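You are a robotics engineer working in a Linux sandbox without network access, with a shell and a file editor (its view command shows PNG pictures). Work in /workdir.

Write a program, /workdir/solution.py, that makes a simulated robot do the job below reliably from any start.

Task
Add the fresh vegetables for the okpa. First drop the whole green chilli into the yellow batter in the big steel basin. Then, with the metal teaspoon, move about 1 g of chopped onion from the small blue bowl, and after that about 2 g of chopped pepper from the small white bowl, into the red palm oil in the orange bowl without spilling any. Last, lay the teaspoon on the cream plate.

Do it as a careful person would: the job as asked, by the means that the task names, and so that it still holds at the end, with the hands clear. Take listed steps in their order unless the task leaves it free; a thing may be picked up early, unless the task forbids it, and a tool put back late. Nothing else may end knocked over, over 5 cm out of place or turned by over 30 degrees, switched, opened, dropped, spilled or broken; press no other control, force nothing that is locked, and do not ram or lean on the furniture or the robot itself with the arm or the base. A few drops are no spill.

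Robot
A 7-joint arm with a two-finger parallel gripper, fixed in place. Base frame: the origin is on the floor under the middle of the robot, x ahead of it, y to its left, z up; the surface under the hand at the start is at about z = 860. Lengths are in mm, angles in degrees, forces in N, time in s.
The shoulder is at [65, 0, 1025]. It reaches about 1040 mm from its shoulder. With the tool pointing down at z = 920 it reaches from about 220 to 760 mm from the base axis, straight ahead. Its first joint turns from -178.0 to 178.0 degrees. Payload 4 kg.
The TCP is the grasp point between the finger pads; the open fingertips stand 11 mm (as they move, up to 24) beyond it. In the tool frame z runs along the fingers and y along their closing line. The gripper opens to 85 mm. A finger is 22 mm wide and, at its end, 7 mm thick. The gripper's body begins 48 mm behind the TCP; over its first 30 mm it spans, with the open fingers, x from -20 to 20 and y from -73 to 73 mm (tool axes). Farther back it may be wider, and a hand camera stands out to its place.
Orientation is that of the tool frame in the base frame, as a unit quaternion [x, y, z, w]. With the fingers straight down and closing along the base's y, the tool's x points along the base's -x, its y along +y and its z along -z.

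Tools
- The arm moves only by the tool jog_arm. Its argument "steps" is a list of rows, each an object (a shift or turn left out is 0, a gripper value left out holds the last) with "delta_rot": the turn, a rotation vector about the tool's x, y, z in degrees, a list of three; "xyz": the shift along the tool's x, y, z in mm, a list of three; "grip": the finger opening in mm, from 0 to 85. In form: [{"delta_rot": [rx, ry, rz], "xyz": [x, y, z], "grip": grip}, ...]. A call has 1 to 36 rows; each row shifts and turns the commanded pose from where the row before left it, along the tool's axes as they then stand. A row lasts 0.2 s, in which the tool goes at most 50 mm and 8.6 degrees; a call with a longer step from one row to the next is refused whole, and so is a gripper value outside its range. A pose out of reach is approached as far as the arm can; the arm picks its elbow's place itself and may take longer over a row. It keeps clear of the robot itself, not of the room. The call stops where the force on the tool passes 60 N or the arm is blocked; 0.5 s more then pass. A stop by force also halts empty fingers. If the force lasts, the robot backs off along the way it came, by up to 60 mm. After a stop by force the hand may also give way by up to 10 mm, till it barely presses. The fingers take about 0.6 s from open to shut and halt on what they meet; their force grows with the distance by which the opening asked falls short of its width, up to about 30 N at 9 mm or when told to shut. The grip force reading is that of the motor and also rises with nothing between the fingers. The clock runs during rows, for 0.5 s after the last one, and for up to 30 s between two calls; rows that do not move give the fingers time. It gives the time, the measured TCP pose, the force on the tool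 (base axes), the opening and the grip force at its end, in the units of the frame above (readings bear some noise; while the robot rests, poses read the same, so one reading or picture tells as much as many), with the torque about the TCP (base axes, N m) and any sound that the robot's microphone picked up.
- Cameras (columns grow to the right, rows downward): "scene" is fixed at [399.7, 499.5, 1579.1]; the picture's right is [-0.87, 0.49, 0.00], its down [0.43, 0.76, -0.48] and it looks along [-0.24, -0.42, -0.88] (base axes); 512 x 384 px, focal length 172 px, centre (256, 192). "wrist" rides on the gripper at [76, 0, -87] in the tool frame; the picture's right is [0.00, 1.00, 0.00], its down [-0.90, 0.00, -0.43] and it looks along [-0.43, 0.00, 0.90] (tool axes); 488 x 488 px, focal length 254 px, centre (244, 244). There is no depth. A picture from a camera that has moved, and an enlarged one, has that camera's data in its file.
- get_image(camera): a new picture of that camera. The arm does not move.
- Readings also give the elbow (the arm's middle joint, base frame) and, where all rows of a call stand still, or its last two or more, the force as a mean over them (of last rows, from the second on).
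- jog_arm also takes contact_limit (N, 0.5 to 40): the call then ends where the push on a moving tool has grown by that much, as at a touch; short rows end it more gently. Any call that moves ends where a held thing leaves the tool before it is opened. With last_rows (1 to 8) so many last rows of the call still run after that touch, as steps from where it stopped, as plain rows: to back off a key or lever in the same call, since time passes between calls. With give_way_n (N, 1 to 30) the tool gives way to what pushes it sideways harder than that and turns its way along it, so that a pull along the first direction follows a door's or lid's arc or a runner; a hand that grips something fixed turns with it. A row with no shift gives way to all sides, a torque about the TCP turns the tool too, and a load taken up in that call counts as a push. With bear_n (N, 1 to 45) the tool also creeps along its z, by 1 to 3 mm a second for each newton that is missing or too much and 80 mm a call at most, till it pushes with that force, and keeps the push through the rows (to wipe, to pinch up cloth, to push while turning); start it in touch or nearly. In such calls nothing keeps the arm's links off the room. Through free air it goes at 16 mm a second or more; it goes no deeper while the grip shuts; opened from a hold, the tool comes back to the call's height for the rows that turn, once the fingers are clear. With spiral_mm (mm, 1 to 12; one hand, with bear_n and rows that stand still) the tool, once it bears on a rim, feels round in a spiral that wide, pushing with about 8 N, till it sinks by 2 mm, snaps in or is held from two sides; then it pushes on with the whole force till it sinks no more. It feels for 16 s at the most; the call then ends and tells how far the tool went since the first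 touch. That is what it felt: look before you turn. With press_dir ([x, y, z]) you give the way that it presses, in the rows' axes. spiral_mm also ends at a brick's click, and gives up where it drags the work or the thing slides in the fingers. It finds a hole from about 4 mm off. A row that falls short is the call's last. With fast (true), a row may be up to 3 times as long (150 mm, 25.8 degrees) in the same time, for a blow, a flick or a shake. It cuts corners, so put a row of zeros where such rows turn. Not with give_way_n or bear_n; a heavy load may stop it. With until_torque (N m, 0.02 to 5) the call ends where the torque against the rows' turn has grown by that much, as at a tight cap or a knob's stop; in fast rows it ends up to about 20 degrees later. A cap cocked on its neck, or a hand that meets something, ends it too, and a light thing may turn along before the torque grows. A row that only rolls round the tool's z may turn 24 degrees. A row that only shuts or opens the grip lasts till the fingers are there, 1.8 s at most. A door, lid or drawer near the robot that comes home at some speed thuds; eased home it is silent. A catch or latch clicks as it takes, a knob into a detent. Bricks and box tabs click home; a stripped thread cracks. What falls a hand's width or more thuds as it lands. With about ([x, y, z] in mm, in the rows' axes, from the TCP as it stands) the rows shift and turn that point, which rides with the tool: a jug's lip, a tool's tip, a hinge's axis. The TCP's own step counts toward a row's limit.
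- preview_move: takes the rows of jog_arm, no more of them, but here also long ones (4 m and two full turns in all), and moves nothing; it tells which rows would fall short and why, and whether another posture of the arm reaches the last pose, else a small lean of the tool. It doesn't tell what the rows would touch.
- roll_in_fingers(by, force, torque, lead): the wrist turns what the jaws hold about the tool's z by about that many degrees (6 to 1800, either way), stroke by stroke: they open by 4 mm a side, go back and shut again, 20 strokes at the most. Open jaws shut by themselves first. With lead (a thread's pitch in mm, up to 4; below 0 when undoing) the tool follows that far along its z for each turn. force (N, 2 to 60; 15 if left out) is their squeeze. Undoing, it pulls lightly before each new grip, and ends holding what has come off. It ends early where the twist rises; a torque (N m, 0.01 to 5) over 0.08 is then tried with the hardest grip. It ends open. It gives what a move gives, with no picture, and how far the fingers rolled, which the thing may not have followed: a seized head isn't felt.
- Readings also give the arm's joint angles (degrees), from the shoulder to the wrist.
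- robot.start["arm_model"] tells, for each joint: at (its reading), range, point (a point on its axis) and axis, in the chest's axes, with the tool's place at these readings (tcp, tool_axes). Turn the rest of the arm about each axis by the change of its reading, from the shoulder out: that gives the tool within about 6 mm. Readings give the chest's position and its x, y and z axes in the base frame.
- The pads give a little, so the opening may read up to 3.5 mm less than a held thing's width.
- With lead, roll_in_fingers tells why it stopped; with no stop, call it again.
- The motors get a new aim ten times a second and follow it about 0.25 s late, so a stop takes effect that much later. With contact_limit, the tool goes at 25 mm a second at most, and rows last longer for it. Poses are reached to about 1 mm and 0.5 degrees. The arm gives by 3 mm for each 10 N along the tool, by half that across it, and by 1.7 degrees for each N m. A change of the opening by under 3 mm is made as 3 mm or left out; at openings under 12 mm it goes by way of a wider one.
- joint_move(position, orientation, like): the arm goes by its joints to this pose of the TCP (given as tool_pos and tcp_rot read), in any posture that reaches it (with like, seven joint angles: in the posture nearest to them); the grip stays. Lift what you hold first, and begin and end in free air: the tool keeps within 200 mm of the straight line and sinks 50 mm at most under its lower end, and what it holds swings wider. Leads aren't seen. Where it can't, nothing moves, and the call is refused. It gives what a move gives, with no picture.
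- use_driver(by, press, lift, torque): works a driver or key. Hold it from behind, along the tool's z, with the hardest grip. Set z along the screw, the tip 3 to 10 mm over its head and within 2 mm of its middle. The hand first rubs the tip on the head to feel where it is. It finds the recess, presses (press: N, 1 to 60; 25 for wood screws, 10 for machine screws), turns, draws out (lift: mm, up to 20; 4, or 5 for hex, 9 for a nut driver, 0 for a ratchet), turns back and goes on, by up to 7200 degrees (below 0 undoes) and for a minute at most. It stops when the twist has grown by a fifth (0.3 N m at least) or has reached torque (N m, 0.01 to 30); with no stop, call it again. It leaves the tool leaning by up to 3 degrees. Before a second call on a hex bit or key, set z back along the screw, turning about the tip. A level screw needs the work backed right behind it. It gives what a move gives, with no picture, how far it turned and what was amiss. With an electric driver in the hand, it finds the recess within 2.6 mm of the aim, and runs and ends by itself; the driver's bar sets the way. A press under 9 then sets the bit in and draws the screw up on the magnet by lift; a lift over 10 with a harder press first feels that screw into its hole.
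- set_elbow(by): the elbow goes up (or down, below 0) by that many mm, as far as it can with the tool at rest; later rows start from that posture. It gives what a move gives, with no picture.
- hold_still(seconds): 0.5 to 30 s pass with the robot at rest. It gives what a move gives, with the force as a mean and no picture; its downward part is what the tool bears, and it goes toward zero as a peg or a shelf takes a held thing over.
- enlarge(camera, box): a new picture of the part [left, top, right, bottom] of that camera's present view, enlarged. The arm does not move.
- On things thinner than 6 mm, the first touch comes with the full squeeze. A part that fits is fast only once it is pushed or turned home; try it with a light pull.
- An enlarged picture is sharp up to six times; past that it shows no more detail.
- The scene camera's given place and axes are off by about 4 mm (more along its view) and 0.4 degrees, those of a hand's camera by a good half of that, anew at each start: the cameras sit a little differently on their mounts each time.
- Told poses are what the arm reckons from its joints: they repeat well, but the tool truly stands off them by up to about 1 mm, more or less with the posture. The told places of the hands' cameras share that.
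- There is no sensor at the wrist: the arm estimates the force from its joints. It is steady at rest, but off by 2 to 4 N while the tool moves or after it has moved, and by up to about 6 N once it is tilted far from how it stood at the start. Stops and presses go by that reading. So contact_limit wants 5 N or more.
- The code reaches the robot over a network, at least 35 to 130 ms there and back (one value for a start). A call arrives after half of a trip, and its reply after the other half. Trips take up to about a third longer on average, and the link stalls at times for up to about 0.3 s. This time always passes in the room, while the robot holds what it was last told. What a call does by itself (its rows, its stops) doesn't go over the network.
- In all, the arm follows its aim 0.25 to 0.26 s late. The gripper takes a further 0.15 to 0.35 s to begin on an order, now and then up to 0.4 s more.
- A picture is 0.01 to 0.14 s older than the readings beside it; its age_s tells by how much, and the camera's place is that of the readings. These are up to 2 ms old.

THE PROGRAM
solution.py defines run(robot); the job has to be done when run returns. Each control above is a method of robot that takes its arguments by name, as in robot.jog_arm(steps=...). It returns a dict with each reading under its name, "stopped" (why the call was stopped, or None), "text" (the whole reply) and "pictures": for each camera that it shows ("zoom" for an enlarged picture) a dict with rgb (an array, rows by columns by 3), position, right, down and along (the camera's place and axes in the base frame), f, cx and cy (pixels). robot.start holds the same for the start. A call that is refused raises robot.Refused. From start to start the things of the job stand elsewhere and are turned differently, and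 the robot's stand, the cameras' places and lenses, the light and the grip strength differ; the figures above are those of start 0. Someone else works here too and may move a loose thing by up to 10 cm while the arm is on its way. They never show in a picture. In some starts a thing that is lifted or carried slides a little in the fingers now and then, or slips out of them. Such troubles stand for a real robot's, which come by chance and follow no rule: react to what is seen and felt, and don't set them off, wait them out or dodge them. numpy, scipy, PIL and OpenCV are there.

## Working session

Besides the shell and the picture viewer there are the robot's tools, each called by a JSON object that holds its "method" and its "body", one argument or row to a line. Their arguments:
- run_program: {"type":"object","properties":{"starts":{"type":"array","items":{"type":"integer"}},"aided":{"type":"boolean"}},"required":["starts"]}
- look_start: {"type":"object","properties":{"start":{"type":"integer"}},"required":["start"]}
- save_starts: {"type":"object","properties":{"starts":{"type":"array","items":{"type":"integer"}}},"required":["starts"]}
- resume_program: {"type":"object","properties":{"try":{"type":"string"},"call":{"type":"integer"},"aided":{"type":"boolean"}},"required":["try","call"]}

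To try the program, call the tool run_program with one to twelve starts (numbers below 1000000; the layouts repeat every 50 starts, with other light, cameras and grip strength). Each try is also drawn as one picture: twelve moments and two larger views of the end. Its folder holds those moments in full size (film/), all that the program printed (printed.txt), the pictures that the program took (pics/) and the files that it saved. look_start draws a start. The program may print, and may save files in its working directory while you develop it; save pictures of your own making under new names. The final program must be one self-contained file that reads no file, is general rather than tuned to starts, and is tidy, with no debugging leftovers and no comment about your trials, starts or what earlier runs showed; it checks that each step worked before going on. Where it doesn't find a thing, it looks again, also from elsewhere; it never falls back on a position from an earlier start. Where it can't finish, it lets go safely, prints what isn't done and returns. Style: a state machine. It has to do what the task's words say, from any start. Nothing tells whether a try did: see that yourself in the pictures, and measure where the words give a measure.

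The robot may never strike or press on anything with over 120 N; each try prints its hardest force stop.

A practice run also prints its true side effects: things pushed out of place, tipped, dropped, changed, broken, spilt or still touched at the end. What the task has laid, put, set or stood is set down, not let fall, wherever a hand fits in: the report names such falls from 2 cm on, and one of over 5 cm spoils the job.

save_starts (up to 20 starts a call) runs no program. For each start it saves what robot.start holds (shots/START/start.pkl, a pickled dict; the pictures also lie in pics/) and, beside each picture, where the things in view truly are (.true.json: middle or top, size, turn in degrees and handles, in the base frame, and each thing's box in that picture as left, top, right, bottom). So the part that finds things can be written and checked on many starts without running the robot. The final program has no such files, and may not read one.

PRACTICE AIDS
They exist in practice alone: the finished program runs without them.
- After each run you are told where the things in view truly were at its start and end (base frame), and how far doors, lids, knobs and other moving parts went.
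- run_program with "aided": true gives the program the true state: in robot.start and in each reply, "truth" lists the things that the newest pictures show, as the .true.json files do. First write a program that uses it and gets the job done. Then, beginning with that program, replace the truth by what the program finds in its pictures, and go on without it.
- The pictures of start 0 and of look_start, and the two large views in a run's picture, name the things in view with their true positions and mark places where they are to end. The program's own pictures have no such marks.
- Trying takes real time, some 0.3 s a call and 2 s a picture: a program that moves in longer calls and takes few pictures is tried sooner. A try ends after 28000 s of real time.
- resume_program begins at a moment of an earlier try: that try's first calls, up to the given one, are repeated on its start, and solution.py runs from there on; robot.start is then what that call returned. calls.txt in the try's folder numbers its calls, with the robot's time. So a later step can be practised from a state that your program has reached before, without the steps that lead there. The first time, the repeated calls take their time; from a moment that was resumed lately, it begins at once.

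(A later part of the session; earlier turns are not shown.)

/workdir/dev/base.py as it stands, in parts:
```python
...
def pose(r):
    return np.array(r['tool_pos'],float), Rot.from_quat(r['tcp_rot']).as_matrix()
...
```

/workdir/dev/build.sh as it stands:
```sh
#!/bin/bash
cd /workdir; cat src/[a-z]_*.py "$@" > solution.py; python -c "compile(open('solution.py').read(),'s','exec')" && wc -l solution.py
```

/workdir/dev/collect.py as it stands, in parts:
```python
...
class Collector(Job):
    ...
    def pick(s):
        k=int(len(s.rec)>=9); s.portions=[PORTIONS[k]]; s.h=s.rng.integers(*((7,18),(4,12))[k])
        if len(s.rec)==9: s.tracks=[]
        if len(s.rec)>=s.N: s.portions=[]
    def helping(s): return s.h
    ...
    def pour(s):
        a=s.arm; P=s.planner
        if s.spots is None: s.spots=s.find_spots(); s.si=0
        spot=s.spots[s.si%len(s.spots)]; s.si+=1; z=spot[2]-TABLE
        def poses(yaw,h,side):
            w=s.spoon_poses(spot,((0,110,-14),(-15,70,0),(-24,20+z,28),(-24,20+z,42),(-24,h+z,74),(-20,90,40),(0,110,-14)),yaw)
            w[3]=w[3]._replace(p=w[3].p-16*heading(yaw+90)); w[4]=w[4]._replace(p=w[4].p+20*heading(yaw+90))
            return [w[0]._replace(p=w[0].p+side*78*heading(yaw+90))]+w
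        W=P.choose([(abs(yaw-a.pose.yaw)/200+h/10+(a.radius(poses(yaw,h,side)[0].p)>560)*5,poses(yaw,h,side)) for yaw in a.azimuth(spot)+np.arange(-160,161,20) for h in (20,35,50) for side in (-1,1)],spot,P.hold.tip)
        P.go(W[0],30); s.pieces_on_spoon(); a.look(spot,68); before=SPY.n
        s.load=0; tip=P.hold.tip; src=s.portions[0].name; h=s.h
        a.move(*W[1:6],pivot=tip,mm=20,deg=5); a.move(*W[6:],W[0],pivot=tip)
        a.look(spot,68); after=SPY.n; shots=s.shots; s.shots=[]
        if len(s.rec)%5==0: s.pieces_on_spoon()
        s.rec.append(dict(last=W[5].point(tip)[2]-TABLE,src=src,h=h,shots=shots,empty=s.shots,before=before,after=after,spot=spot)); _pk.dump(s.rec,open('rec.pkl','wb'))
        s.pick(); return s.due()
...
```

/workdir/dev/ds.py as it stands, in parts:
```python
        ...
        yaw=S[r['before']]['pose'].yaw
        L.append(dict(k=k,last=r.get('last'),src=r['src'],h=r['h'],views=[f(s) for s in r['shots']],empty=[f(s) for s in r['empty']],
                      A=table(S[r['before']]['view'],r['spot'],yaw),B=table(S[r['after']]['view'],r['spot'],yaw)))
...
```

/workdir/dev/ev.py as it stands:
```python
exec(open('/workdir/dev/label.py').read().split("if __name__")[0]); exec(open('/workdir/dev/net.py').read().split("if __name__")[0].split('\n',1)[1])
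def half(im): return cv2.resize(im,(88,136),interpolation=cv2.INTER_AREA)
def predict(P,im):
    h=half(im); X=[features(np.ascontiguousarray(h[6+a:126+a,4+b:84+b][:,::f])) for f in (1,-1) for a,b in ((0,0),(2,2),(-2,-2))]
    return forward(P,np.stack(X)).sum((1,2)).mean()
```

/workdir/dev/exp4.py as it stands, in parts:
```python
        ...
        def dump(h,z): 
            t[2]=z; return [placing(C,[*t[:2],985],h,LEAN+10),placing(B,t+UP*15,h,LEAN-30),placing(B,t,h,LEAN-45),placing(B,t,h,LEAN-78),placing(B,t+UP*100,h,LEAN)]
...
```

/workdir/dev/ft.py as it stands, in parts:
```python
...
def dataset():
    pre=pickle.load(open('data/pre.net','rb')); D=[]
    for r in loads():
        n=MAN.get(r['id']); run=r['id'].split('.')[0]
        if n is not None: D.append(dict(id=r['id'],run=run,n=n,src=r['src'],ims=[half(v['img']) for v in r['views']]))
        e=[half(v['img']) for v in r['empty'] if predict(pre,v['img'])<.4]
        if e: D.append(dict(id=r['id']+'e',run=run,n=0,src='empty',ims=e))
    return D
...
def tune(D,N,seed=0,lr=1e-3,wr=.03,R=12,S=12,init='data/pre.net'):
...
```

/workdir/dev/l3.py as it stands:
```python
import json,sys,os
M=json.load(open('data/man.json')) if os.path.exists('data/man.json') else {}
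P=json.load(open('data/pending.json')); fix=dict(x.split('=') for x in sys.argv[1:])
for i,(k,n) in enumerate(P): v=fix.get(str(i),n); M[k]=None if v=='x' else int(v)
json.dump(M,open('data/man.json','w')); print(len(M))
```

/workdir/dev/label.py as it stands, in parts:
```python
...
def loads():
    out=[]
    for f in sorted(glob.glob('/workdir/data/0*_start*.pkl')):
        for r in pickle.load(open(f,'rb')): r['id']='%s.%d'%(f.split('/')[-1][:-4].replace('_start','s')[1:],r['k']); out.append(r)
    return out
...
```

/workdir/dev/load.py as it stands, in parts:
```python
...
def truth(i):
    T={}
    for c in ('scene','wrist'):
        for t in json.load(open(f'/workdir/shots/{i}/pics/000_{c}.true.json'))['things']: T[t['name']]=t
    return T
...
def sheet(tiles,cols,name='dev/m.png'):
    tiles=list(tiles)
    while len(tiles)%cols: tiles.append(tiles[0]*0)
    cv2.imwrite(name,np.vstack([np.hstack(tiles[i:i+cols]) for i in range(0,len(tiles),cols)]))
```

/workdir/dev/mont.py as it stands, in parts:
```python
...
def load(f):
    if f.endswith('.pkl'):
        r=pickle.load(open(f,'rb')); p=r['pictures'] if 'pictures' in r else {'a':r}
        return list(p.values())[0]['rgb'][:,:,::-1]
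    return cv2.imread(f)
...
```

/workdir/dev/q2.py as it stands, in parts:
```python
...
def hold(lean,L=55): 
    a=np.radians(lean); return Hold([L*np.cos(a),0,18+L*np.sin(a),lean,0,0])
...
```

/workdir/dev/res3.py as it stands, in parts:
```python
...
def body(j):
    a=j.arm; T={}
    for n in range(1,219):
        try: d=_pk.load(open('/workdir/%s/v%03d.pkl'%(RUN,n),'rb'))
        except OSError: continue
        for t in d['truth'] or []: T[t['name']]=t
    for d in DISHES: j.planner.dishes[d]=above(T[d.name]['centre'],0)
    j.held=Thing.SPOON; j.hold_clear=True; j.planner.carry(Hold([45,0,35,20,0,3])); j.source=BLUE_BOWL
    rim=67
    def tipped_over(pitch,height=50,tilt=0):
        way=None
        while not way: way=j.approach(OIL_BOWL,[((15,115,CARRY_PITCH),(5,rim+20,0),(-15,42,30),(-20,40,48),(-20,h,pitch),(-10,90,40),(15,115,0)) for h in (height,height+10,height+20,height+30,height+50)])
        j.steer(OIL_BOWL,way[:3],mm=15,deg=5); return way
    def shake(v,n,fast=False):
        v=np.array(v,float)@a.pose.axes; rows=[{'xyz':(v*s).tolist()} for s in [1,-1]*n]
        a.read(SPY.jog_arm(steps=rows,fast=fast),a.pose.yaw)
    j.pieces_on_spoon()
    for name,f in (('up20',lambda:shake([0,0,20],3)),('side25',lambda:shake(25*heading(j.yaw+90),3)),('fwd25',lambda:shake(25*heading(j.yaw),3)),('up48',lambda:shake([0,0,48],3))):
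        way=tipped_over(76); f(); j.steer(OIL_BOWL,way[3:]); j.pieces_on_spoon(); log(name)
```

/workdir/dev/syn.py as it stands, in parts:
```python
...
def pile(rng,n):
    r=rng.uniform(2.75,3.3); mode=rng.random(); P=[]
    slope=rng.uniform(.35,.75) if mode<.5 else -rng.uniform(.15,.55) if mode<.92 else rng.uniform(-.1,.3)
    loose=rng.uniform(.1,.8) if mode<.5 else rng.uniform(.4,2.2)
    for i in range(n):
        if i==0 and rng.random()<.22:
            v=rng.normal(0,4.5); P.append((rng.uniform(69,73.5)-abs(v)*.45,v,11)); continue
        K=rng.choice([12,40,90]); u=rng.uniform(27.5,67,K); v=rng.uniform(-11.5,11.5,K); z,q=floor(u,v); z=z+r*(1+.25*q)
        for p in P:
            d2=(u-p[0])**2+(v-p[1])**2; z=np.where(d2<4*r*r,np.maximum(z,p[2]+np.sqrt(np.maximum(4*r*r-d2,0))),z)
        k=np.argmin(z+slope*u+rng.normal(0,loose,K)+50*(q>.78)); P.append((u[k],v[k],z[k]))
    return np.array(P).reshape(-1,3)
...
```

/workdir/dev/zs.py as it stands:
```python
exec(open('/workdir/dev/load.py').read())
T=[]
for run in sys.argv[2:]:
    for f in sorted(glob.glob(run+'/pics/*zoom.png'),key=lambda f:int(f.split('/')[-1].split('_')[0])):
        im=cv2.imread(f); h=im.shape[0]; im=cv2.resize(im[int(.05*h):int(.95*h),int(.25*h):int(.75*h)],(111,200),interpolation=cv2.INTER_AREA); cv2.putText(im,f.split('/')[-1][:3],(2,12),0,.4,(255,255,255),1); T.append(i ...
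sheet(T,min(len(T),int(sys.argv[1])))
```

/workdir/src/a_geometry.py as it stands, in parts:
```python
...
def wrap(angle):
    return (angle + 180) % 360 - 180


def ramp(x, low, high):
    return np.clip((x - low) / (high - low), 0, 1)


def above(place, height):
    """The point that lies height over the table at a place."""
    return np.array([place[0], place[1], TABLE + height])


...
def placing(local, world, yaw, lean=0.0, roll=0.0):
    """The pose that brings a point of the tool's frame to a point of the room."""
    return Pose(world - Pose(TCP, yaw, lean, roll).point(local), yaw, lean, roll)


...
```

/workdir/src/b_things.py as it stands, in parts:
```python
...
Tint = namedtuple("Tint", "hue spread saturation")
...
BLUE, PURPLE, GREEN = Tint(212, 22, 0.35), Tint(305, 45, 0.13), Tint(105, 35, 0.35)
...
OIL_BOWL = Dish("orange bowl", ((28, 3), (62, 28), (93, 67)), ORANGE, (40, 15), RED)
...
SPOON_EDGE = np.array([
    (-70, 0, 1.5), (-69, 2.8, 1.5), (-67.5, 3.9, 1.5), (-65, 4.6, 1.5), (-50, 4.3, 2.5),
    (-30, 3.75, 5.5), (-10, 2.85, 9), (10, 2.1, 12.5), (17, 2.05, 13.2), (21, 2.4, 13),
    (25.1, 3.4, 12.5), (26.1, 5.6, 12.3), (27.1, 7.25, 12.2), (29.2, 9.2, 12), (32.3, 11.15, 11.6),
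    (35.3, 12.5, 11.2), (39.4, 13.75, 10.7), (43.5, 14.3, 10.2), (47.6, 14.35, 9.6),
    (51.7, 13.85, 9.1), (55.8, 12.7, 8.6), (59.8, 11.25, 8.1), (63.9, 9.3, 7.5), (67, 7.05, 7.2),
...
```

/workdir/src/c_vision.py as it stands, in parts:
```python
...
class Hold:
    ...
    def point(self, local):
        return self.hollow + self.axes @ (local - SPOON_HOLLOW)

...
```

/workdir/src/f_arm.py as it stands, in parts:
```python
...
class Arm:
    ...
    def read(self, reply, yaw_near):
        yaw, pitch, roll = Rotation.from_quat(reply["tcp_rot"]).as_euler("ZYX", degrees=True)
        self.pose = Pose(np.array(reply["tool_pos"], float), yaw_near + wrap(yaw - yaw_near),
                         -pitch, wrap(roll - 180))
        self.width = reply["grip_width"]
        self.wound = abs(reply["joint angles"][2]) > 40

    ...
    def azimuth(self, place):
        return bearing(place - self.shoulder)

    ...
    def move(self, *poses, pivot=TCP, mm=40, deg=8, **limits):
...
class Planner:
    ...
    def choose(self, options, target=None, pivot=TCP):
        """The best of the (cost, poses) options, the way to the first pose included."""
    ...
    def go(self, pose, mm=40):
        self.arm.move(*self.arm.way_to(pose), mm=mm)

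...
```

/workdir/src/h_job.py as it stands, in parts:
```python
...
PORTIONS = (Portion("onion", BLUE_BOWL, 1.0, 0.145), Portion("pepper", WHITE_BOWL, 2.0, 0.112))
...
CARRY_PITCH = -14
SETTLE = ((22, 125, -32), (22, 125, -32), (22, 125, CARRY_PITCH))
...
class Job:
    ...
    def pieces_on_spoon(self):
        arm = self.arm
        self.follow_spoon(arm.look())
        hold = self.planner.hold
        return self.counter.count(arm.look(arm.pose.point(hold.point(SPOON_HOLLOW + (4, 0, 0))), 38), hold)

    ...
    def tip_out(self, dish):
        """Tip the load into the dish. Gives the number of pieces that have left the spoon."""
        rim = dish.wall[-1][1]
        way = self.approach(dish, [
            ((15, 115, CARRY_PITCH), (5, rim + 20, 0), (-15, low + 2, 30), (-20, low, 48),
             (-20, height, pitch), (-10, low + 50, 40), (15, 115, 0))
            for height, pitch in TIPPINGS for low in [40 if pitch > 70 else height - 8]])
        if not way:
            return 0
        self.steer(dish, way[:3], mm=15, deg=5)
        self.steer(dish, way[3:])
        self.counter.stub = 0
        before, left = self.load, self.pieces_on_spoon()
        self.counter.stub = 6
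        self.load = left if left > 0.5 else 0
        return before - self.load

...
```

View /workdir/dev/m.png

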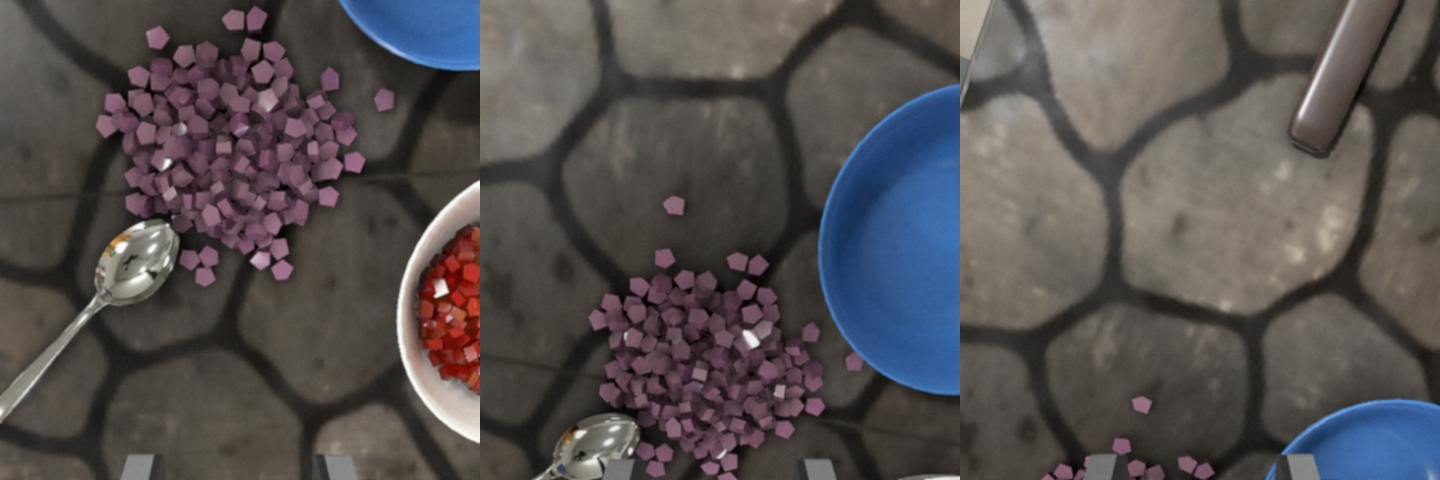

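```bash
cd /workdir; cat data/cvc.log; python - <<'E'
s=open('dev/collect.py').read()
s=s.replace("""        k=int(len(s.rec)>=9); s.portions=[PORTIONS[k]]; s.h=s.rng.integers(*((7,18),(4,12))[k])
        if len(s.rec)==9: s.tracks=[]
""","""        global SETTLE
        if not s.rec: s.kind=int(SPY.truth['blue bowl']['centre'][0]+SPY.truth['blue bowl']['centre'][1])%2 if 'blue bowl' in SPY.truth else 0
        k=s.kind; s.portions=[PORTIONS[k]]; s.h=s.rng.integers(*((9,18),(6,14))[k])
        p=(-20,-23,-26)[len(s.rec)%3]; SETTLE=((22,125,p),(22,125,p),(22,125,CARRY_PITCH))
""").replace("s.rec.append(dict(","s.rec.append(dict(settle=SETTLE[0][2],")
open('dev/collect.py','w').write(s)
s=open('dev/ds.py').read().replace("dict(k=k,","dict(k=k,settle=r.get('settle',-32),"); open('dev/ds.py','w').write(s)
s=open('src/h_job.py').read().replace("        self.counter.stub = 0\n","").replace("        self.counter.stub = 6\n",""); open('src/h_job.py','w').write(s)
E
dev/build.sh dev/hooks.py dev/trace.py dev/collect.py
```

```text
{'N': 6000, 'wr': 0.2, 'lr': 0.0015} 1008s
onion 0 2 54 [0.08 0.03 0.04] [0.27 0.32 0.3 ] two 0.24 three 0.24
onion 3 4 48 [0.11 0.08 0.07] [0.48 0.39 0.35] two 0.40 three 0.36
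onion 5 6 27 [ 0.05 -0.01  0.02] [0.66 0.55 0.39] two 0.50 three 0.42
onion 7 8 7 [-0.09  0.28  0.29] [1.18 0.59 0.52] two 0.53 three 0.39
onion 9 20 2 [ 0.62 -0.97 -1.22] [1.25 0.78 1.54] two 1.02 three 1.19
pepper 0 2 48 [ 0.06 -0.    0.03] [0.32 0.23 0.2 ] two 0.27 three 0.23
pepper 3 4 40 [0.04 0.01 0.04] [0.47 0.36 0.42] two 0.34 three 0.34
pepper 5 6 28 [ 0.4  -0.02 -0.02] [0.59 0.63 0.45] two 0.48 three 0.41
pepper 7 8 22 [-0.4  -0.16 -0.11] [1.06 0.72 0.75] two 0.82 three 0.77
pepper 9 20 11 [-0.52 -0.33 -0.27] [1.6  0.81 0.81] two 1.15 three 0.99
empty -0.0 0.19
rms [0.67  0.48  0.459] two 0.497 three 0.451
1466 solution.py
```

{"method": "run_program", "body": {
  "starts": [29,30,31],
  "aided": true
}}

```text
start 29: the program ran to its end; ended at 838 s after 472 calls; force stops 0; side effects: spilled 4 ml or g; spilled 4 ml, and the words allow no drop; something was spilt; picture: runs/042_start29/film.png
truly, at the start (base frame, mm): chilli pepper middle [421.0, 528.0, 866.0], turned -7.0 degrees; steel basin middle [655.0, 635.0, 910.0], turned -31.0 degrees; teaspoon middle [362.0, 246.0, 867.0], turned -89.0 degrees; blue bowl middle [265.0, 641.0, 884.0], turned 135.0 degrees; orange bowl middle [594.0, 255.0, 893.0], turned -45.0 degrees; white bowl middle [436.0, 357.0, 884.0], turned 135.0 degrees; cream plate middle [694.0, -46.0, 879.0], turned -169.0 degrees
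truly, at the end (base frame, mm): steel basin middle [655.0, 635.0, 910.0], turned -31.0 degrees; teaspoon middle [692.0, -49.0, 876.0], turned 99.0 degrees; blue bowl middle [267.0, 642.0, 884.0], turned 135.0 degrees; orange bowl middle [594.0, 255.0, 893.0], turned -45.0 degrees; white bowl middle [436.0, 360.0, 884.0], turned 135.0 degrees; cream plate middle [694.0, -47.0, 879.0], turned -170.0 degrees; pink spoon middle [859.0, -194.0, 867.0], turned -45.0 degrees
truly, parts that move: top counter drawer slides from 0 (shut) to 475 (open) mm: 0 at the start, 0 to 0 on the way, 0 at the end
20 True

start 30: the program ran to its end; ended at 1221 s after 873 calls; force stops 0; side effects: spilled 9 ml or g; spilled 9 ml, and the words allow no drop; something was spilt; picture: runs/042_start30/film.png
truly, at the start (base frame, mm): chilli pepper middle [481.0, 248.0, 866.0], turned 166.0 degrees; steel basin middle [808.0, 28.0, 910.0], turned -73.0 degrees; teaspoon middle [327.0, -24.0, 867.0], turned 179.0 degrees; blue bowl middle [279.0, 66.0, 884.0], turned -92.0 degrees; orange bowl middle [450.0, -240.0, 893.0], turned -90.0 degrees; white bowl middle [495.0, -45.0, 884.0], turned 88.0 degrees; cream plate middle [296.0, -512.0, 879.0], turned 139.0 degrees; wooden stirring stick middle [330.0, 430.0, 866.0], turned -90.0 degrees; small green bowl middle [650.0, 310.0, 878.0], turned -90.0 degrees; okpa tin middle [510.0, 520.0, 891.0], turned -90.0 degrees
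truly, at the end (base frame, mm): steel basin middle [808.0, 28.0, 910.0], turned -73.0 degrees; teaspoon middle [296.0, -513.0, 878.0], turned -75.0 degrees; blue bowl middle [279.0, 66.0, 884.0], turned -92.0 degrees; orange bowl middle [450.0, -240.0, 893.0], turned -90.0 degrees; white bowl middle [494.0, -45.0, 884.0], turned 86.0 degrees; cream plate middle [296.0, -512.0, 879.0], turned 139.0 degrees; kettle lid middle [649.0, -462.0, 1004.0], turned 70.0 degrees; pink spoon middle [320.0, -745.0, 867.0], turned -90.0 degrees; aluminium kettle middle [663.0, -423.0, 986.0], turned 70.0 degrees
truly, parts that move: top counter drawer slides from 0 (shut) to 475 (open) mm: 0 at the start, 0 to 0 on the way, 0 at the end; second counter drawer slides from 0 (shut) to 475 (open) mm: 0 at the start, 0 to 0 on the way, 0 at the end
SCOOP: stopped in row 12: the held thing left the tool; the commanded pose is now the measured one
PICK_SPOON: stopped in row 7: the held thing left the tool; the commanded pose is now the measured one
PICK_SPOON: stopped in row 5: the held thing left the tool; the commanded pose is now the measured one
PICK_SPOON: stopped in row 5: the held thing left the tool; the commanded pose is now the measured one
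20 True

start 31: the program ran to its end; ended at 1156 s after 821 calls; force stops 0; side effects: spilled 5 ml or g; spilled 5 ml, and the words allow no drop; something was spilt; picture: runs/042_start31/film.png
truly, at the start (base frame, mm): chilli pepper middle [737.0, 127.0, 866.0], turned 138.0 degrees; steel basin middle [792.0, -86.0, 910.0], turned -6.0 degrees; teaspoon middle [348.0, -146.0, 867.0], turned 103.0 degrees; blue bowl middle [526.0, 196.0, 884.0], turned 119.0 degrees; orange bowl middle [500.0, -290.0, 893.0], turned -90.0 degrees; white bowl middle [519.0, -27.0, 884.0], turned 56.0 degrees; cream plate middle [314.0, -543.0, 879.0], turned 176.0 degrees
truly, at the end (base frame, mm): steel basin middle [792.0, -86.0, 910.0], turned -6.0 degrees; teaspoon middle [314.0, -544.0, 878.0], turned 55.0 degrees; blue bowl middle [527.0, 194.0, 884.0], turned 117.0 degrees; orange bowl middle [500.0, -290.0, 893.0], turned -90.0 degrees; white bowl middle [518.0, -27.0, 884.0], turned 51.0 degrees; cream plate middle [313.0, -545.0, 879.0], turned 176.0 degrees; pink spoon middle [370.0, -795.0, 867.0], turned -90.0 degrees
truly, parts that move: left counter cupboard door turns from 0 (shut) to 108 (open) degrees: 0 at the start, 0 to 0 on the way, 0 at the end
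SCOOP: stopped in row 4: the held thing left the tool; the commanded pose is now the measured one
POUR: no clear way was found
POUR: no clear way was found
POUR: no clear way was found
20 True
```

```bash
cd /workdir; export OMP_NUM_THREADS=1; python dev/ds.py runs/042_start*; cat > dev/fit.py <<'E'
exec(open('/workdir/dev/ft.py').read().split("if __name__")[0])
pickle.dump(tune(dataset(),**eval('dict(%s)'%sys.argv[1])),open(sys.argv[2],'wb'))
E
(python dev/fit.py N=8000,wr=.2,lr=1.5e-3 data/f1.net > /dev/null 2>&1 &)
cat > /tmp/n3.py <<'E'
exec(open('/workdir/dev/ev.py').read())
L=[r for r in loads() if r['id'].startswith('42')]; T=[]
for p in (-20,-23,-26):
    S=[r for r in L if r['settle']==p][:18]; print(p,[r['id'][2:] for r in S])
    row=[cv2.resize(r['views'][1]['img'][20:270,18:158],(78,140),interpolation=cv2.INTER_AREA)[...,::-1] for r in S]; T+=row+[row[0]*0]*(18-len(row))
sheet(T,18)
E
python /tmp/n3.py; grep -c . runs/042_start29/log.txt; grep -E "^[A-Z]" runs/042_start29/log.txt | cut -d' ' -f1 | sort | uniq -c
```

```text
-20 ['s29.0', 's29.3', 's29.6', 's29.9', 's29.12', 's29.15', 's29.18', 's30.0', 's30.3', 's30.6', 's30.9', 's30.12', 's30.15', 's30.18', 's31.0', 's31.3', 's31.6', 's31.9']
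-23 ['s29.1', 's29.4', 's29.7', 's29.10', 's29.13', 's29.16', 's29.19', 's30.1', 's30.4', 's30.7', 's30.10', 's30.13', 's30.16', 's30.19', 's31.1', 's31.4', 's31.7', 's31.10']
-26 ['s29.2', 's29.5', 's29.8', 's29.11', 's29.14', 's29.17', 's30.2', 's30.5', 's30.8', 's30.11', 's30.14', 's30.17', 's31.2', 's31.5', 's31.8', 's31.11', 's31.14', 's31.17']
617
      1 CHECK
     20 COUNT
      1 DROP_CHILLI
      1 LAY_SPOON
      1 PICK_CHILLI
      1 PICK_SPOON
     20 SCOOP
      1 SURVEY
```

View /workdir/dev/m.png

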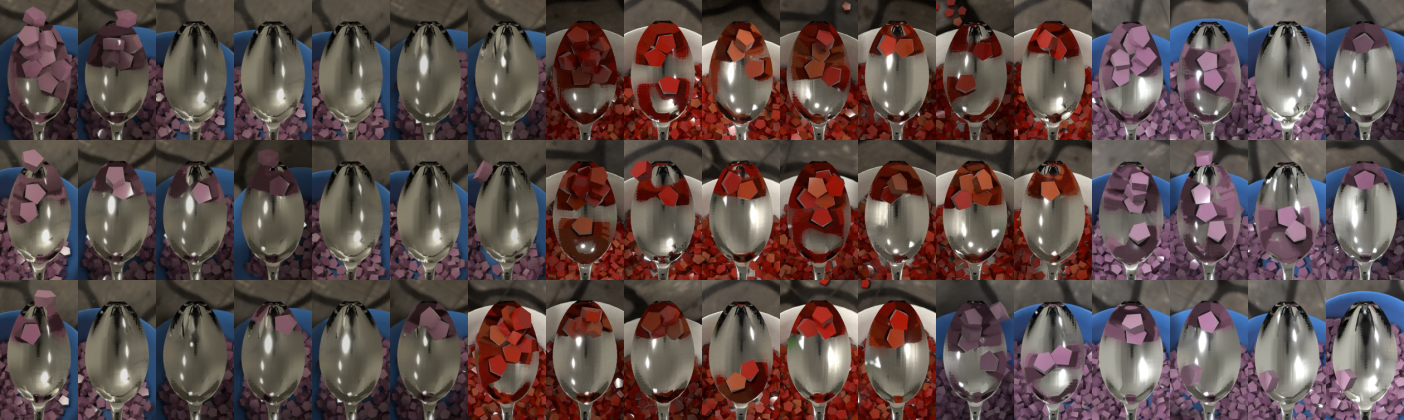

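```bash
cd /workdir; python - <<'E'
s=open('dev/res3.py').read()
i=s.index("    for name,f in")
s=s[:i]+'''    P=j.planner; c=P.dishes[OIL_BOWL]
    def posed(pitch,roll):
        piv=P.hold.point(np.array([24,0,13.]))
        W=P.choose([(abs(y-a.pose.yaw)/100,[placing(piv,above(c,120),y,P.hold.lean,0),placing(piv,above(c,105),y,P.hold.lean-pitch,sg*roll)]) for y in a.azimuth(c)+np.arange(-160,161,20) for sg in (-1,1)],c,piv)
        P.go(W[0]); a.move(W[1],pivot=piv); return W[0],piv
    for pitch,roll,f in ((0,70,None),(0,70,lambda:shake([0,0,30],3)),(-45,0,lambda:shake([0,0,30],3)),(0,95,lambda:shake([0,0,45],3)),(60,0,lambda:shake([0,0,90],3,True))):
        try:
            b,piv=posed(pitch,roll)
            if f: f()
            a.move(b,pivot=piv); j.pieces_on_spoon()
        except Trouble as t: print(pitch,roll,t)
'''
open('dev/res4.py','w').write(s)
E
dev/build.sh dev/hooks.py dev/res4.py; grep -A7 "^SCOOP" runs/042_start29/log.txt | grep rows | awk '{print $5,$6,$7,$8,$9,$10,$11}' | sed -n '1~2p' | head -24 | tr '\n' ';'
```

```text
1421 solution.py
[195 655 990] -18 11 8 F;[217 651 965] -17 -45 8 F;[326 603 990] 152 12 -8 F;[303 615 963] 152 -41 -7 F;[337 614 988] 161 12 -8 F;[308 622 962] 162 -42 -7 F;[190 645 987] -7 12 7 F;[219 642 965] -7 -43 8 F;[195 659 990] -17 12 8 F;[220 650 964] -18 -43 7 F;[328 604 988] 151 12 -7 F;[301 616 963] 152 -39 -8 F;[334 613 989] 162 13 -7 F;[302 623 961] 162 -37 -8 F;[194 657 989] -17 13 8 F;[218 651 964] -17 -43 7 F;[192 645 989] -7 13 7 F;[220 642 963] -8 -41 8 F;[328 604 988] 152 13 -7 F;[300 617 963] 152 -38 -7 F;[196 614 991] 12 13 16 F;[228 621 960] 11 -37 15 F;[194 658 989] -17 14 8 F;[226 649 962] -17 -40 8 F;
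```

{"method": "resume_program", "body": {
  "try": "036_start22",
  "call": 218,
  "aided": true
}}

```text
start 22: the program ran to its end; ended at 366 s after 30 calls; force stops 0; side effects: spilled 2 ml, and the words allow no drop; teaspoon is still touched; something was spilt; picture: runs/043_start22/film.png
truly, at the start (base frame, mm): chilli pepper middle [394.0, 684.0, 866.0], turned -168.0 degrees; steel basin middle [637.0, 597.0, 910.0], turned -45.0 degrees; teaspoon middle [274.0, 299.0, 867.0], turned 83.0 degrees; blue bowl middle [225.0, 467.0, 884.0], turned 83.0 degrees; orange bowl middle [558.0, 290.0, 893.0], turned -45.0 degrees; white bowl middle [407.0, 403.0, 884.0], turned -131.0 degrees; cream plate middle [645.0, -44.0, 879.0], turned 37.0 degrees; wooden stirring stick middle [0.0, 679.0, 866.0], turned -45.0 degrees
truly, at the end (base frame, mm): steel basin middle [637.0, 597.0, 910.0], turned -45.0 degrees; teaspoon middle [541.0, 311.0, 972.0], turned -50.0 degrees; blue bowl middle [227.0, 468.0, 884.0], turned 84.0 degrees; orange bowl middle [559.0, 290.0, 893.0], turned -45.0 degrees; white bowl middle [407.0, 403.0, 884.0], turned -131.0 degrees; cream plate middle [645.0, -44.0, 879.0], turned 37.0 degrees; aluminium kettle middle [836.0, 310.0, 986.0], turned 116.0 degrees; kettle lid middle [854.0, 273.0, 1004.0], turned 116.0 degrees
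0 95 no clear way was found
```

```bash
cd /workdir; python dev/zs.py 12 runs/043_start22
```

```text
(no output)
```

View /workdir/dev/m.png

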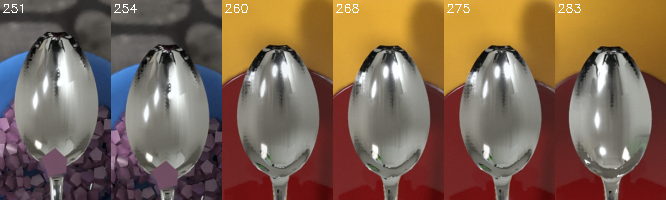

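```bash
cd /workdir; export OMP_NUM_THREADS=1; ls -la data/f1.net; cat > /tmp/n4.py <<'E'
exec(open('/workdir/dev/ev.py').read())
L=loads(); R=[]
def neck(im):
    hsv=cv2.cvtColor(im.astype(np.float32),cv2.COLOR_RGB2HSV); h,s,v=np.moveaxis(hsv,-1,0)
    t=lambda t:ramp(abs(wrap(h-t.hue)),1.3*t.spread,.7*t.spread)*ramp(s,t.saturation-.07,t.saturation+.07)*ramp(v,15,35)
    m=np.maximum(t(PURPLE),t(Tint(10,22,.45)))
    return m[(84-24)*4:(84-20)*4,88-5:88+5].mean()
for r in L:
    for k,v in enumerate(r['views']+r['empty']): R.append((neck(v['img']),r['id'],k,v['img']))
R.sort(key=lambda x:-x[0]); print(np.histogram([x[0] for x in R],np.arange(0,1.05,.1))[0])
T=[]
for x in [x for x in R if not(x[1].startswith('36s22') and x[0]>.7)][:54]:
    im=x[3][176:272,48:128,::-1].copy(); cv2.putText(im,'%.2f %d'%(x[0],x[2]),(2,12),0,.4,(255,255,255),1); T.append(im)
sheet(T,18); print(sorted(round(float(x[0]),2) for x in R if x[1] in ['36s22.%d'%i for i in range(3,13)]))
E
python /tmp/n4.py
```

```text
[884 138  54  42  12   8  13   6   9   5]
[0.02, 0.12, 0.17, 0.17, 0.18, 0.21, 0.27, 0.35, 0.45, 0.49, 0.52, 0.58, 0.63, 0.63, 0.64, 0.67, 0.68, 0.71, 0.72, 0.72, 0.79, 0.8, 0.8, 0.81, 0.83, 0.83, 0.85, 0.87, 0.88, 0.91, 0.97, 0.99]ls: cannot access 'data/f1.net': No such file or directory
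```

View /workdir/dev/m.png

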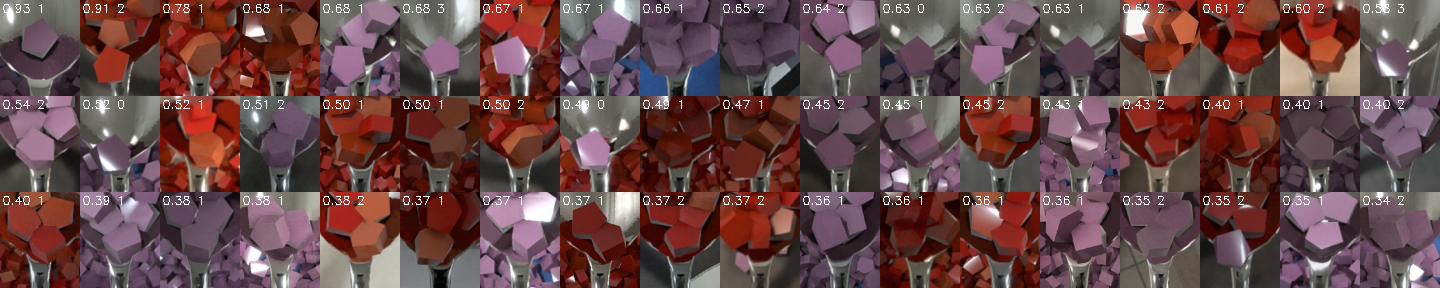

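```bash
cd /workdir; sed -n '50,110p' dev/syn.py | cut -c1-260; ls -la data/*.npy data/*.net; free -m | head -2
```

```text
def basecol(rng,kind): return (np.array([205,145,195.]) if kind==0 else np.array([205,42,28.])*[1,rng.uniform(.75,1.3),rng.uniform(.7,1.4)])*rng.uniform(.55,1.25)*(1+rng.normal(0,.04,3))
def heap(rng,kind):
    P=np.c_[rng.uniform(14,86,900),rng.uniform(-24,24,900),rng.uniform(0,1,900)]; b=basecol(rng,kind)
    return draw(rng,P,kind,b,light(rng),rng.uniform(1.9,2.6),.8,ao=False)[0]/b.max()
def noise(rng,s): return cv2.resize(rng.normal(size=(H//s+2,W//s+2)).astype(np.float32),(W,H),interpolation=cv2.INTER_CUBIC)
def sample(rng,empties,heaps):
    kind=int(rng.random()<.6); n=rng.choice(14,p=np.array([3,4,5,7,8,9,10,10,9,8,6,4,2,1])/86); base=basecol(rng,kind); li=light(rng)
    e=empties[rng.integers(len(empties))].astype(np.float32); e=e[:,::rng.choice([-1,1])]*rng.uniform(.7,1.25)
    bg=e.copy() if rng.random()<.5 else np.array([(60,110,190),(210,210,200),(150,40,40),(220,150,50),rng.uniform(30,220,3)][rng.choice(5,p=[.2,.3,.15,.1,.25])],np.float32)*rng.uniform(.5,1.1)*(1+.08*noise(rng,60))[...,None]
    if rng.random()<.65:
        m=ramp(np.hypot(UU-rng.uniform(22,58),VV-rng.normal(0,3))+noise(rng,10),22.3,22)[...,None]; bg=bg*(1-m)+m*heaps[kind][rng.integers(40)]*base.max()*rng.uniform(.6,1)
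    im=bg*(1-SPOON[...,None])+e*SPOON[...,None]; C=np.zeros((0,2))
    if n:
        P=pile(rng,n); pc,al,C=draw(rng,P,kind,base,li,rng.uniform(4.15,4.9),rng.uniform(.35,.9),shear=(rng.uniform(-.1,.35),rng.normal(0,.03)))
        ref=np.zeros_like(pc); ra=np.zeros_like(al); cy=(84-rng.uniform(42,52))*KB
        for sv,su in ((-1.5,1.1),(2.6,1.25),(1.9,1.15),(1.35,1.08))[rng.integers(2):]:
            su=su*rng.uniform(.9,1.1); sv=sv*rng.uniform(.9,1.1); M=np.float32([[sv,0,W/2*(1-sv)],[0,su,cy*(1-su)+rng.normal(0,7)]])
            a=cv2.warpAffine(al,M,(W,H)); ref=ref*(1-a[...,None])+cv2.warpAffine(pc,M,(W,H)); ra=np.maximum(ra,a)
        mean=(pc.sum((0,1))/al.sum()); t=rng.uniform(.1,.8)
        more=np.clip(cv2.GaussianBlur(al,(0,0),14)*rng.uniform(1,4)+.12*noise(rng,24)+rng.uniform(0,.8)*ramp(HALF-abs(VV),4,1)*(n>2)*(noise(rng,70)>-.2),0,1)
        more=ramp(more+.04*noise(rng,3),.48,.55); ref=(ref+(1-ra[...,None])*mean)*t+(1-t)*mean; ra=np.maximum(ra*(rng.random()<.8),more)*BOWL
        ref=cv2.GaussianBlur(ref.astype(np.float32),(0,0),rng.uniform(.6,2.5))*rng.uniform(.5,.9)*(1+.1*noise(rng,30))[...,None]*([1,.85,.7] if kind else [1,.97,.95])
        ra=ra*(1-ramp(e.min(-1),225,250)*rng.uniform(0,1)); im=im*(1-ra[...,None])+ref*ra[...,None]
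        im=im*(1-li['ao']*cv2.GaussianBlur(al,(0,0),4)*BOWL)[...,None]; im=im*(1-al[...,None])+pc
    im=cv2.GaussianBlur(np.clip(im,0,255).astype(np.float32),(0,0),rng.uniform(.5,1.2))
    return im,C,kind
if __name__=='__main__':
    rng=np.random.default_rng(int(sys.argv[2]) if len(sys.argv)>2 else 0); N=int(sys.argv[1])
    empties=[v['img'] for f in sorted(glob.glob('data/0*.pkl')) for l in pickle.load(open(f,'rb')) for v in l['empty'] if v['clear']]
    heaps=[[heap(rng,k) for _ in range(40)] for k in (0,1)]
    if N<100:
        S=[sample(rng,empties,heaps) for _ in range(N)]
        sheet([cv2.putText(cv2.resize(s[0][...,::-1].astype(np.uint8),(140,216),interpolation=cv2.INTER_AREA),str(len(s[1])),(2,12),0,.45,(0,255,255)) for s in S],10)
    else:
        X=np.lib.format.open_memmap('data/syn%s.npy'%sys.argv[2],'w+',np.uint8,(N,H//2,W//2,3)); L=[]
        for i in range(N):
            im,C,k=sample(rng,empties,heaps); X[i]=cv2.resize(im,(W//2,H//2),interpolation=cv2.INTER_AREA); L.append(C)
        X.flush(); pickle.dump(L,open('data/syn%s.pkl'%sys.argv[2],'wb'))
-rw-r--r-- 1 agent agent     69243 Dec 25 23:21 data/pre.net
-rw-r--r-- 1 agent agent 574464128 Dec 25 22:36 data/syn1.npy
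-rw-r--r-- 1 agent agent 574464128 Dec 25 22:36 data/syn2.npy
               total        used        free      shared  buff/cache   available
Mem:            3984         655        1624          13        1949        3329
```

```bash
cd /workdir; export OMP_NUM_THREADS=1 OPENBLAS_NUM_THREADS=1; python - <<'E'
s=open('dev/syn.py').read()
s=s.replace("""        K=rng.choice([12,40,90])""","""        if i==n-1 and rng.random()<(.35 if n==1 else .08):
            P.append((rng.uniform(23,26),rng.normal(0,2.2),14)); continue
        if i==1 and rng.random()<.08:
            u=rng.uniform(52,68); P.append((u,rng.choice([-1,1])*(np.interp(u,SPOON_EDGE[:,0],SPOON_EDGE[:,1])+rng.uniform(-1,2)),12)); continue
        K=rng.choice([12,40,90])""")
s=s.replace("""    empties=[v['img'] for f in sorted(glob.glob('data/0*.pkl')) for l in pickle.load(open(f,'rb')) for v in l['empty'] if v['clear']]
""","""    empties=pickle.load(open('data/empties.pkl','rb'))
""")
open('dev/syn.py','w').write(s)
E
cat > /tmp/n5.py <<'E'
exec(open('/workdir/dev/ev.py').read())
pre=pickle.load(open('data/pre.net','rb')); neck=['36s22.%d'%i for i in range(2,13)]+['36s24.9']
E=[v['img'] for r in loads() for v in r['empty'] if v['clear'] and predict(pre,v['img'])<.4 and r['id'] not in neck]; pickle.dump(E,open('data/empties.pkl','wb')); print(len(E))
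sheet([cv2.resize(e[10:272,18:158,::-1],(54,100),interpolation=cv2.INTER_AREA) for e in E],24)
E
python /tmp/n5.py; (python dev/syn.py 16000 3 > /dev/null 2>&1 &)
```

```text
98
```

View /workdir/dev/m.png

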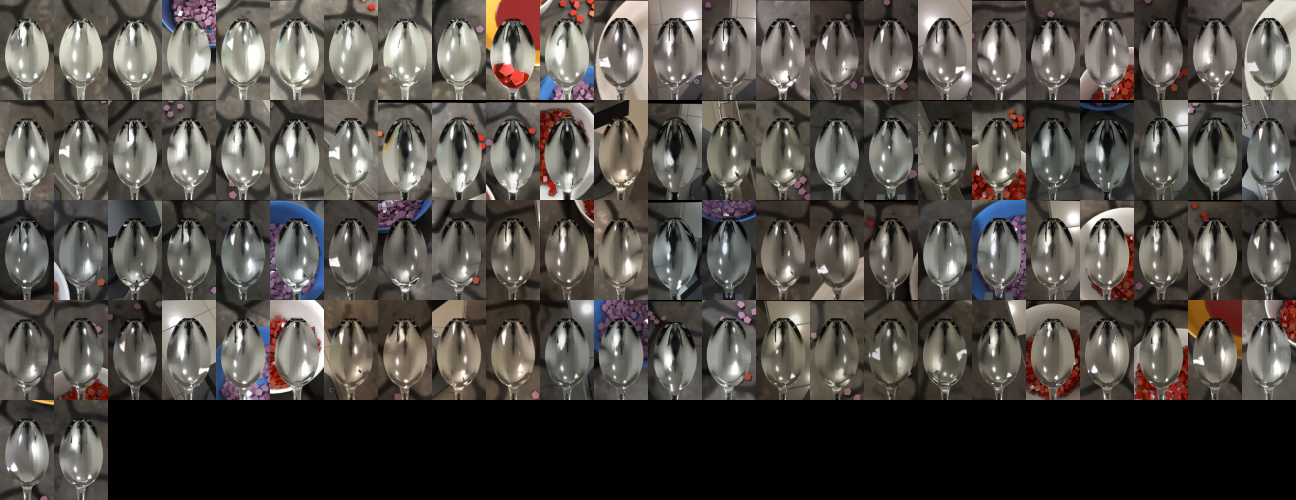

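```bash
cd /workdir; export OMP_NUM_THREADS=1 OPENBLAS_NUM_THREADS=1; pkill -f dev/syn.py; python - <<'E'
import pickle
E=pickle.load(open('data/empties.pkl','rb')); del E[9]; pickle.dump(E,open('data/empties.pkl','wb'))
E
ls -la data/f1.net; mkdir -p data/new; sed -i "s#'data/syn%s#'data/new/syn%s#g" dev/syn.py; rm -f data/syn3.npy; (python dev/syn.py 16000 3 > /dev/null 2>&1; python dev/syn.py 16000 4 >/dev/null 2>&1) &
sleep 240; ls -la data/f1.net data/new
```

```text
-rw-r--r-- 1 agent agent 69243 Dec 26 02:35 data/f1.net

data/new:
total 507920
drwxr-xr-x 2 agent agent      4096 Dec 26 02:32 .
drwxr-xr-x 3 agent agent      4096 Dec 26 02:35 ..
-rw-r--r-- 1 agent agent 574464128 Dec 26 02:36 syn3.npyls: cannot access 'data/f1.net': No such file or directory
```

```bash
cd /workdir; export OMP_NUM_THREADS=1; python dev/l2.py 28 data/f1.net
```

```text
60 42
```

View /workdir/dev/m.png

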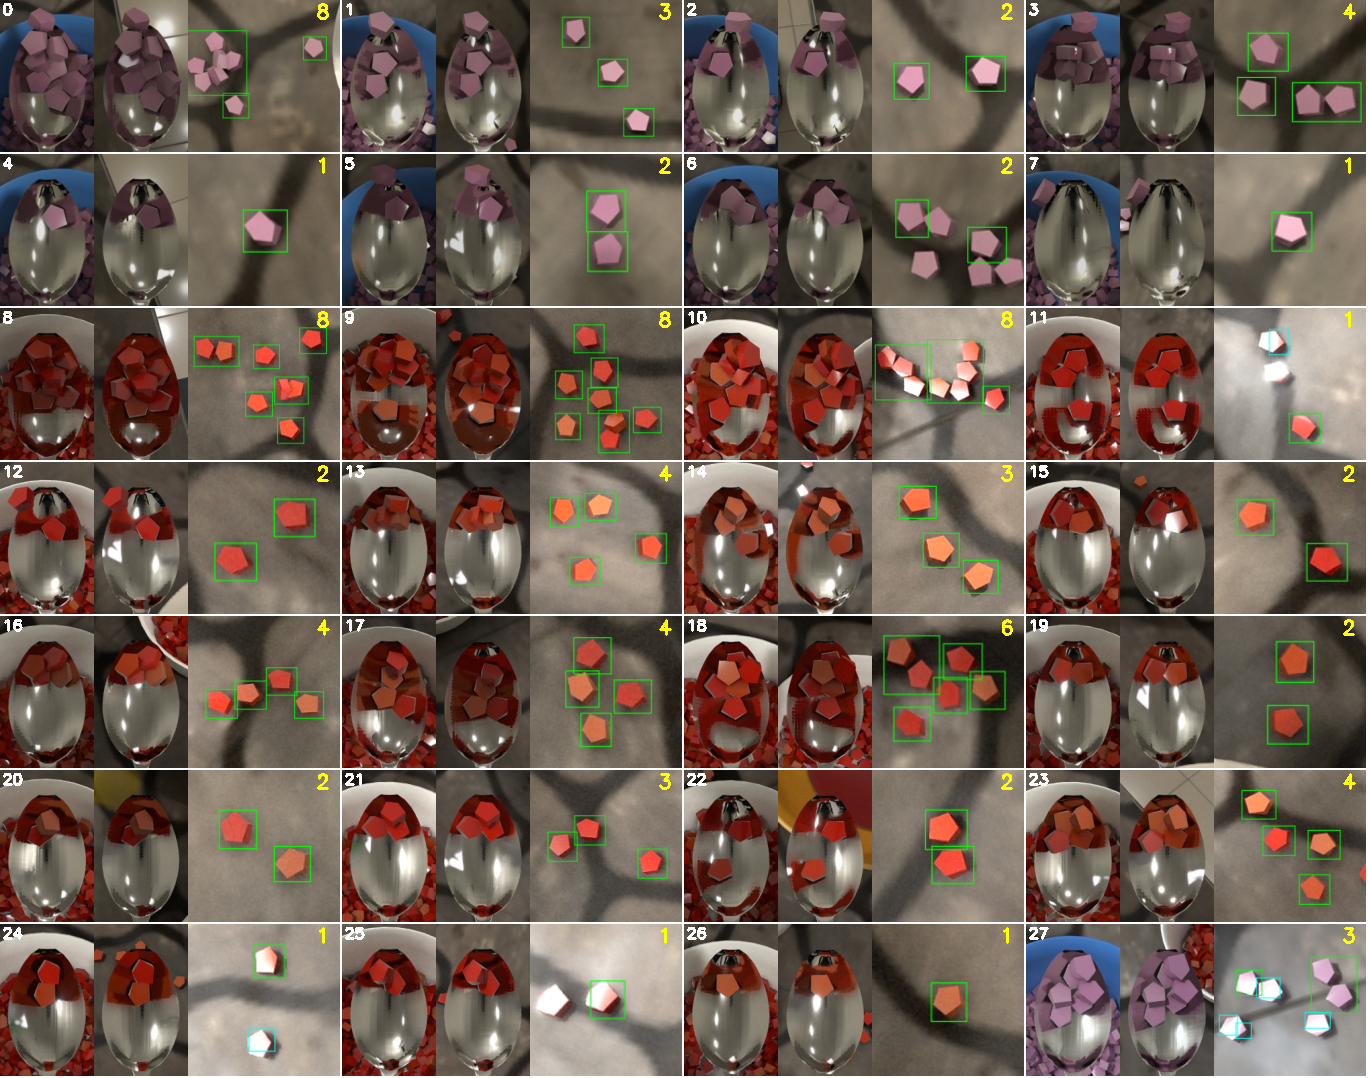

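```bash
cd /workdir; export OMP_NUM_THREADS=1; python dev/l3.py 11=3 24=2 25=2 27=6; python dev/l2.py 28 data/f1.net
```

```text
341
14 14
```

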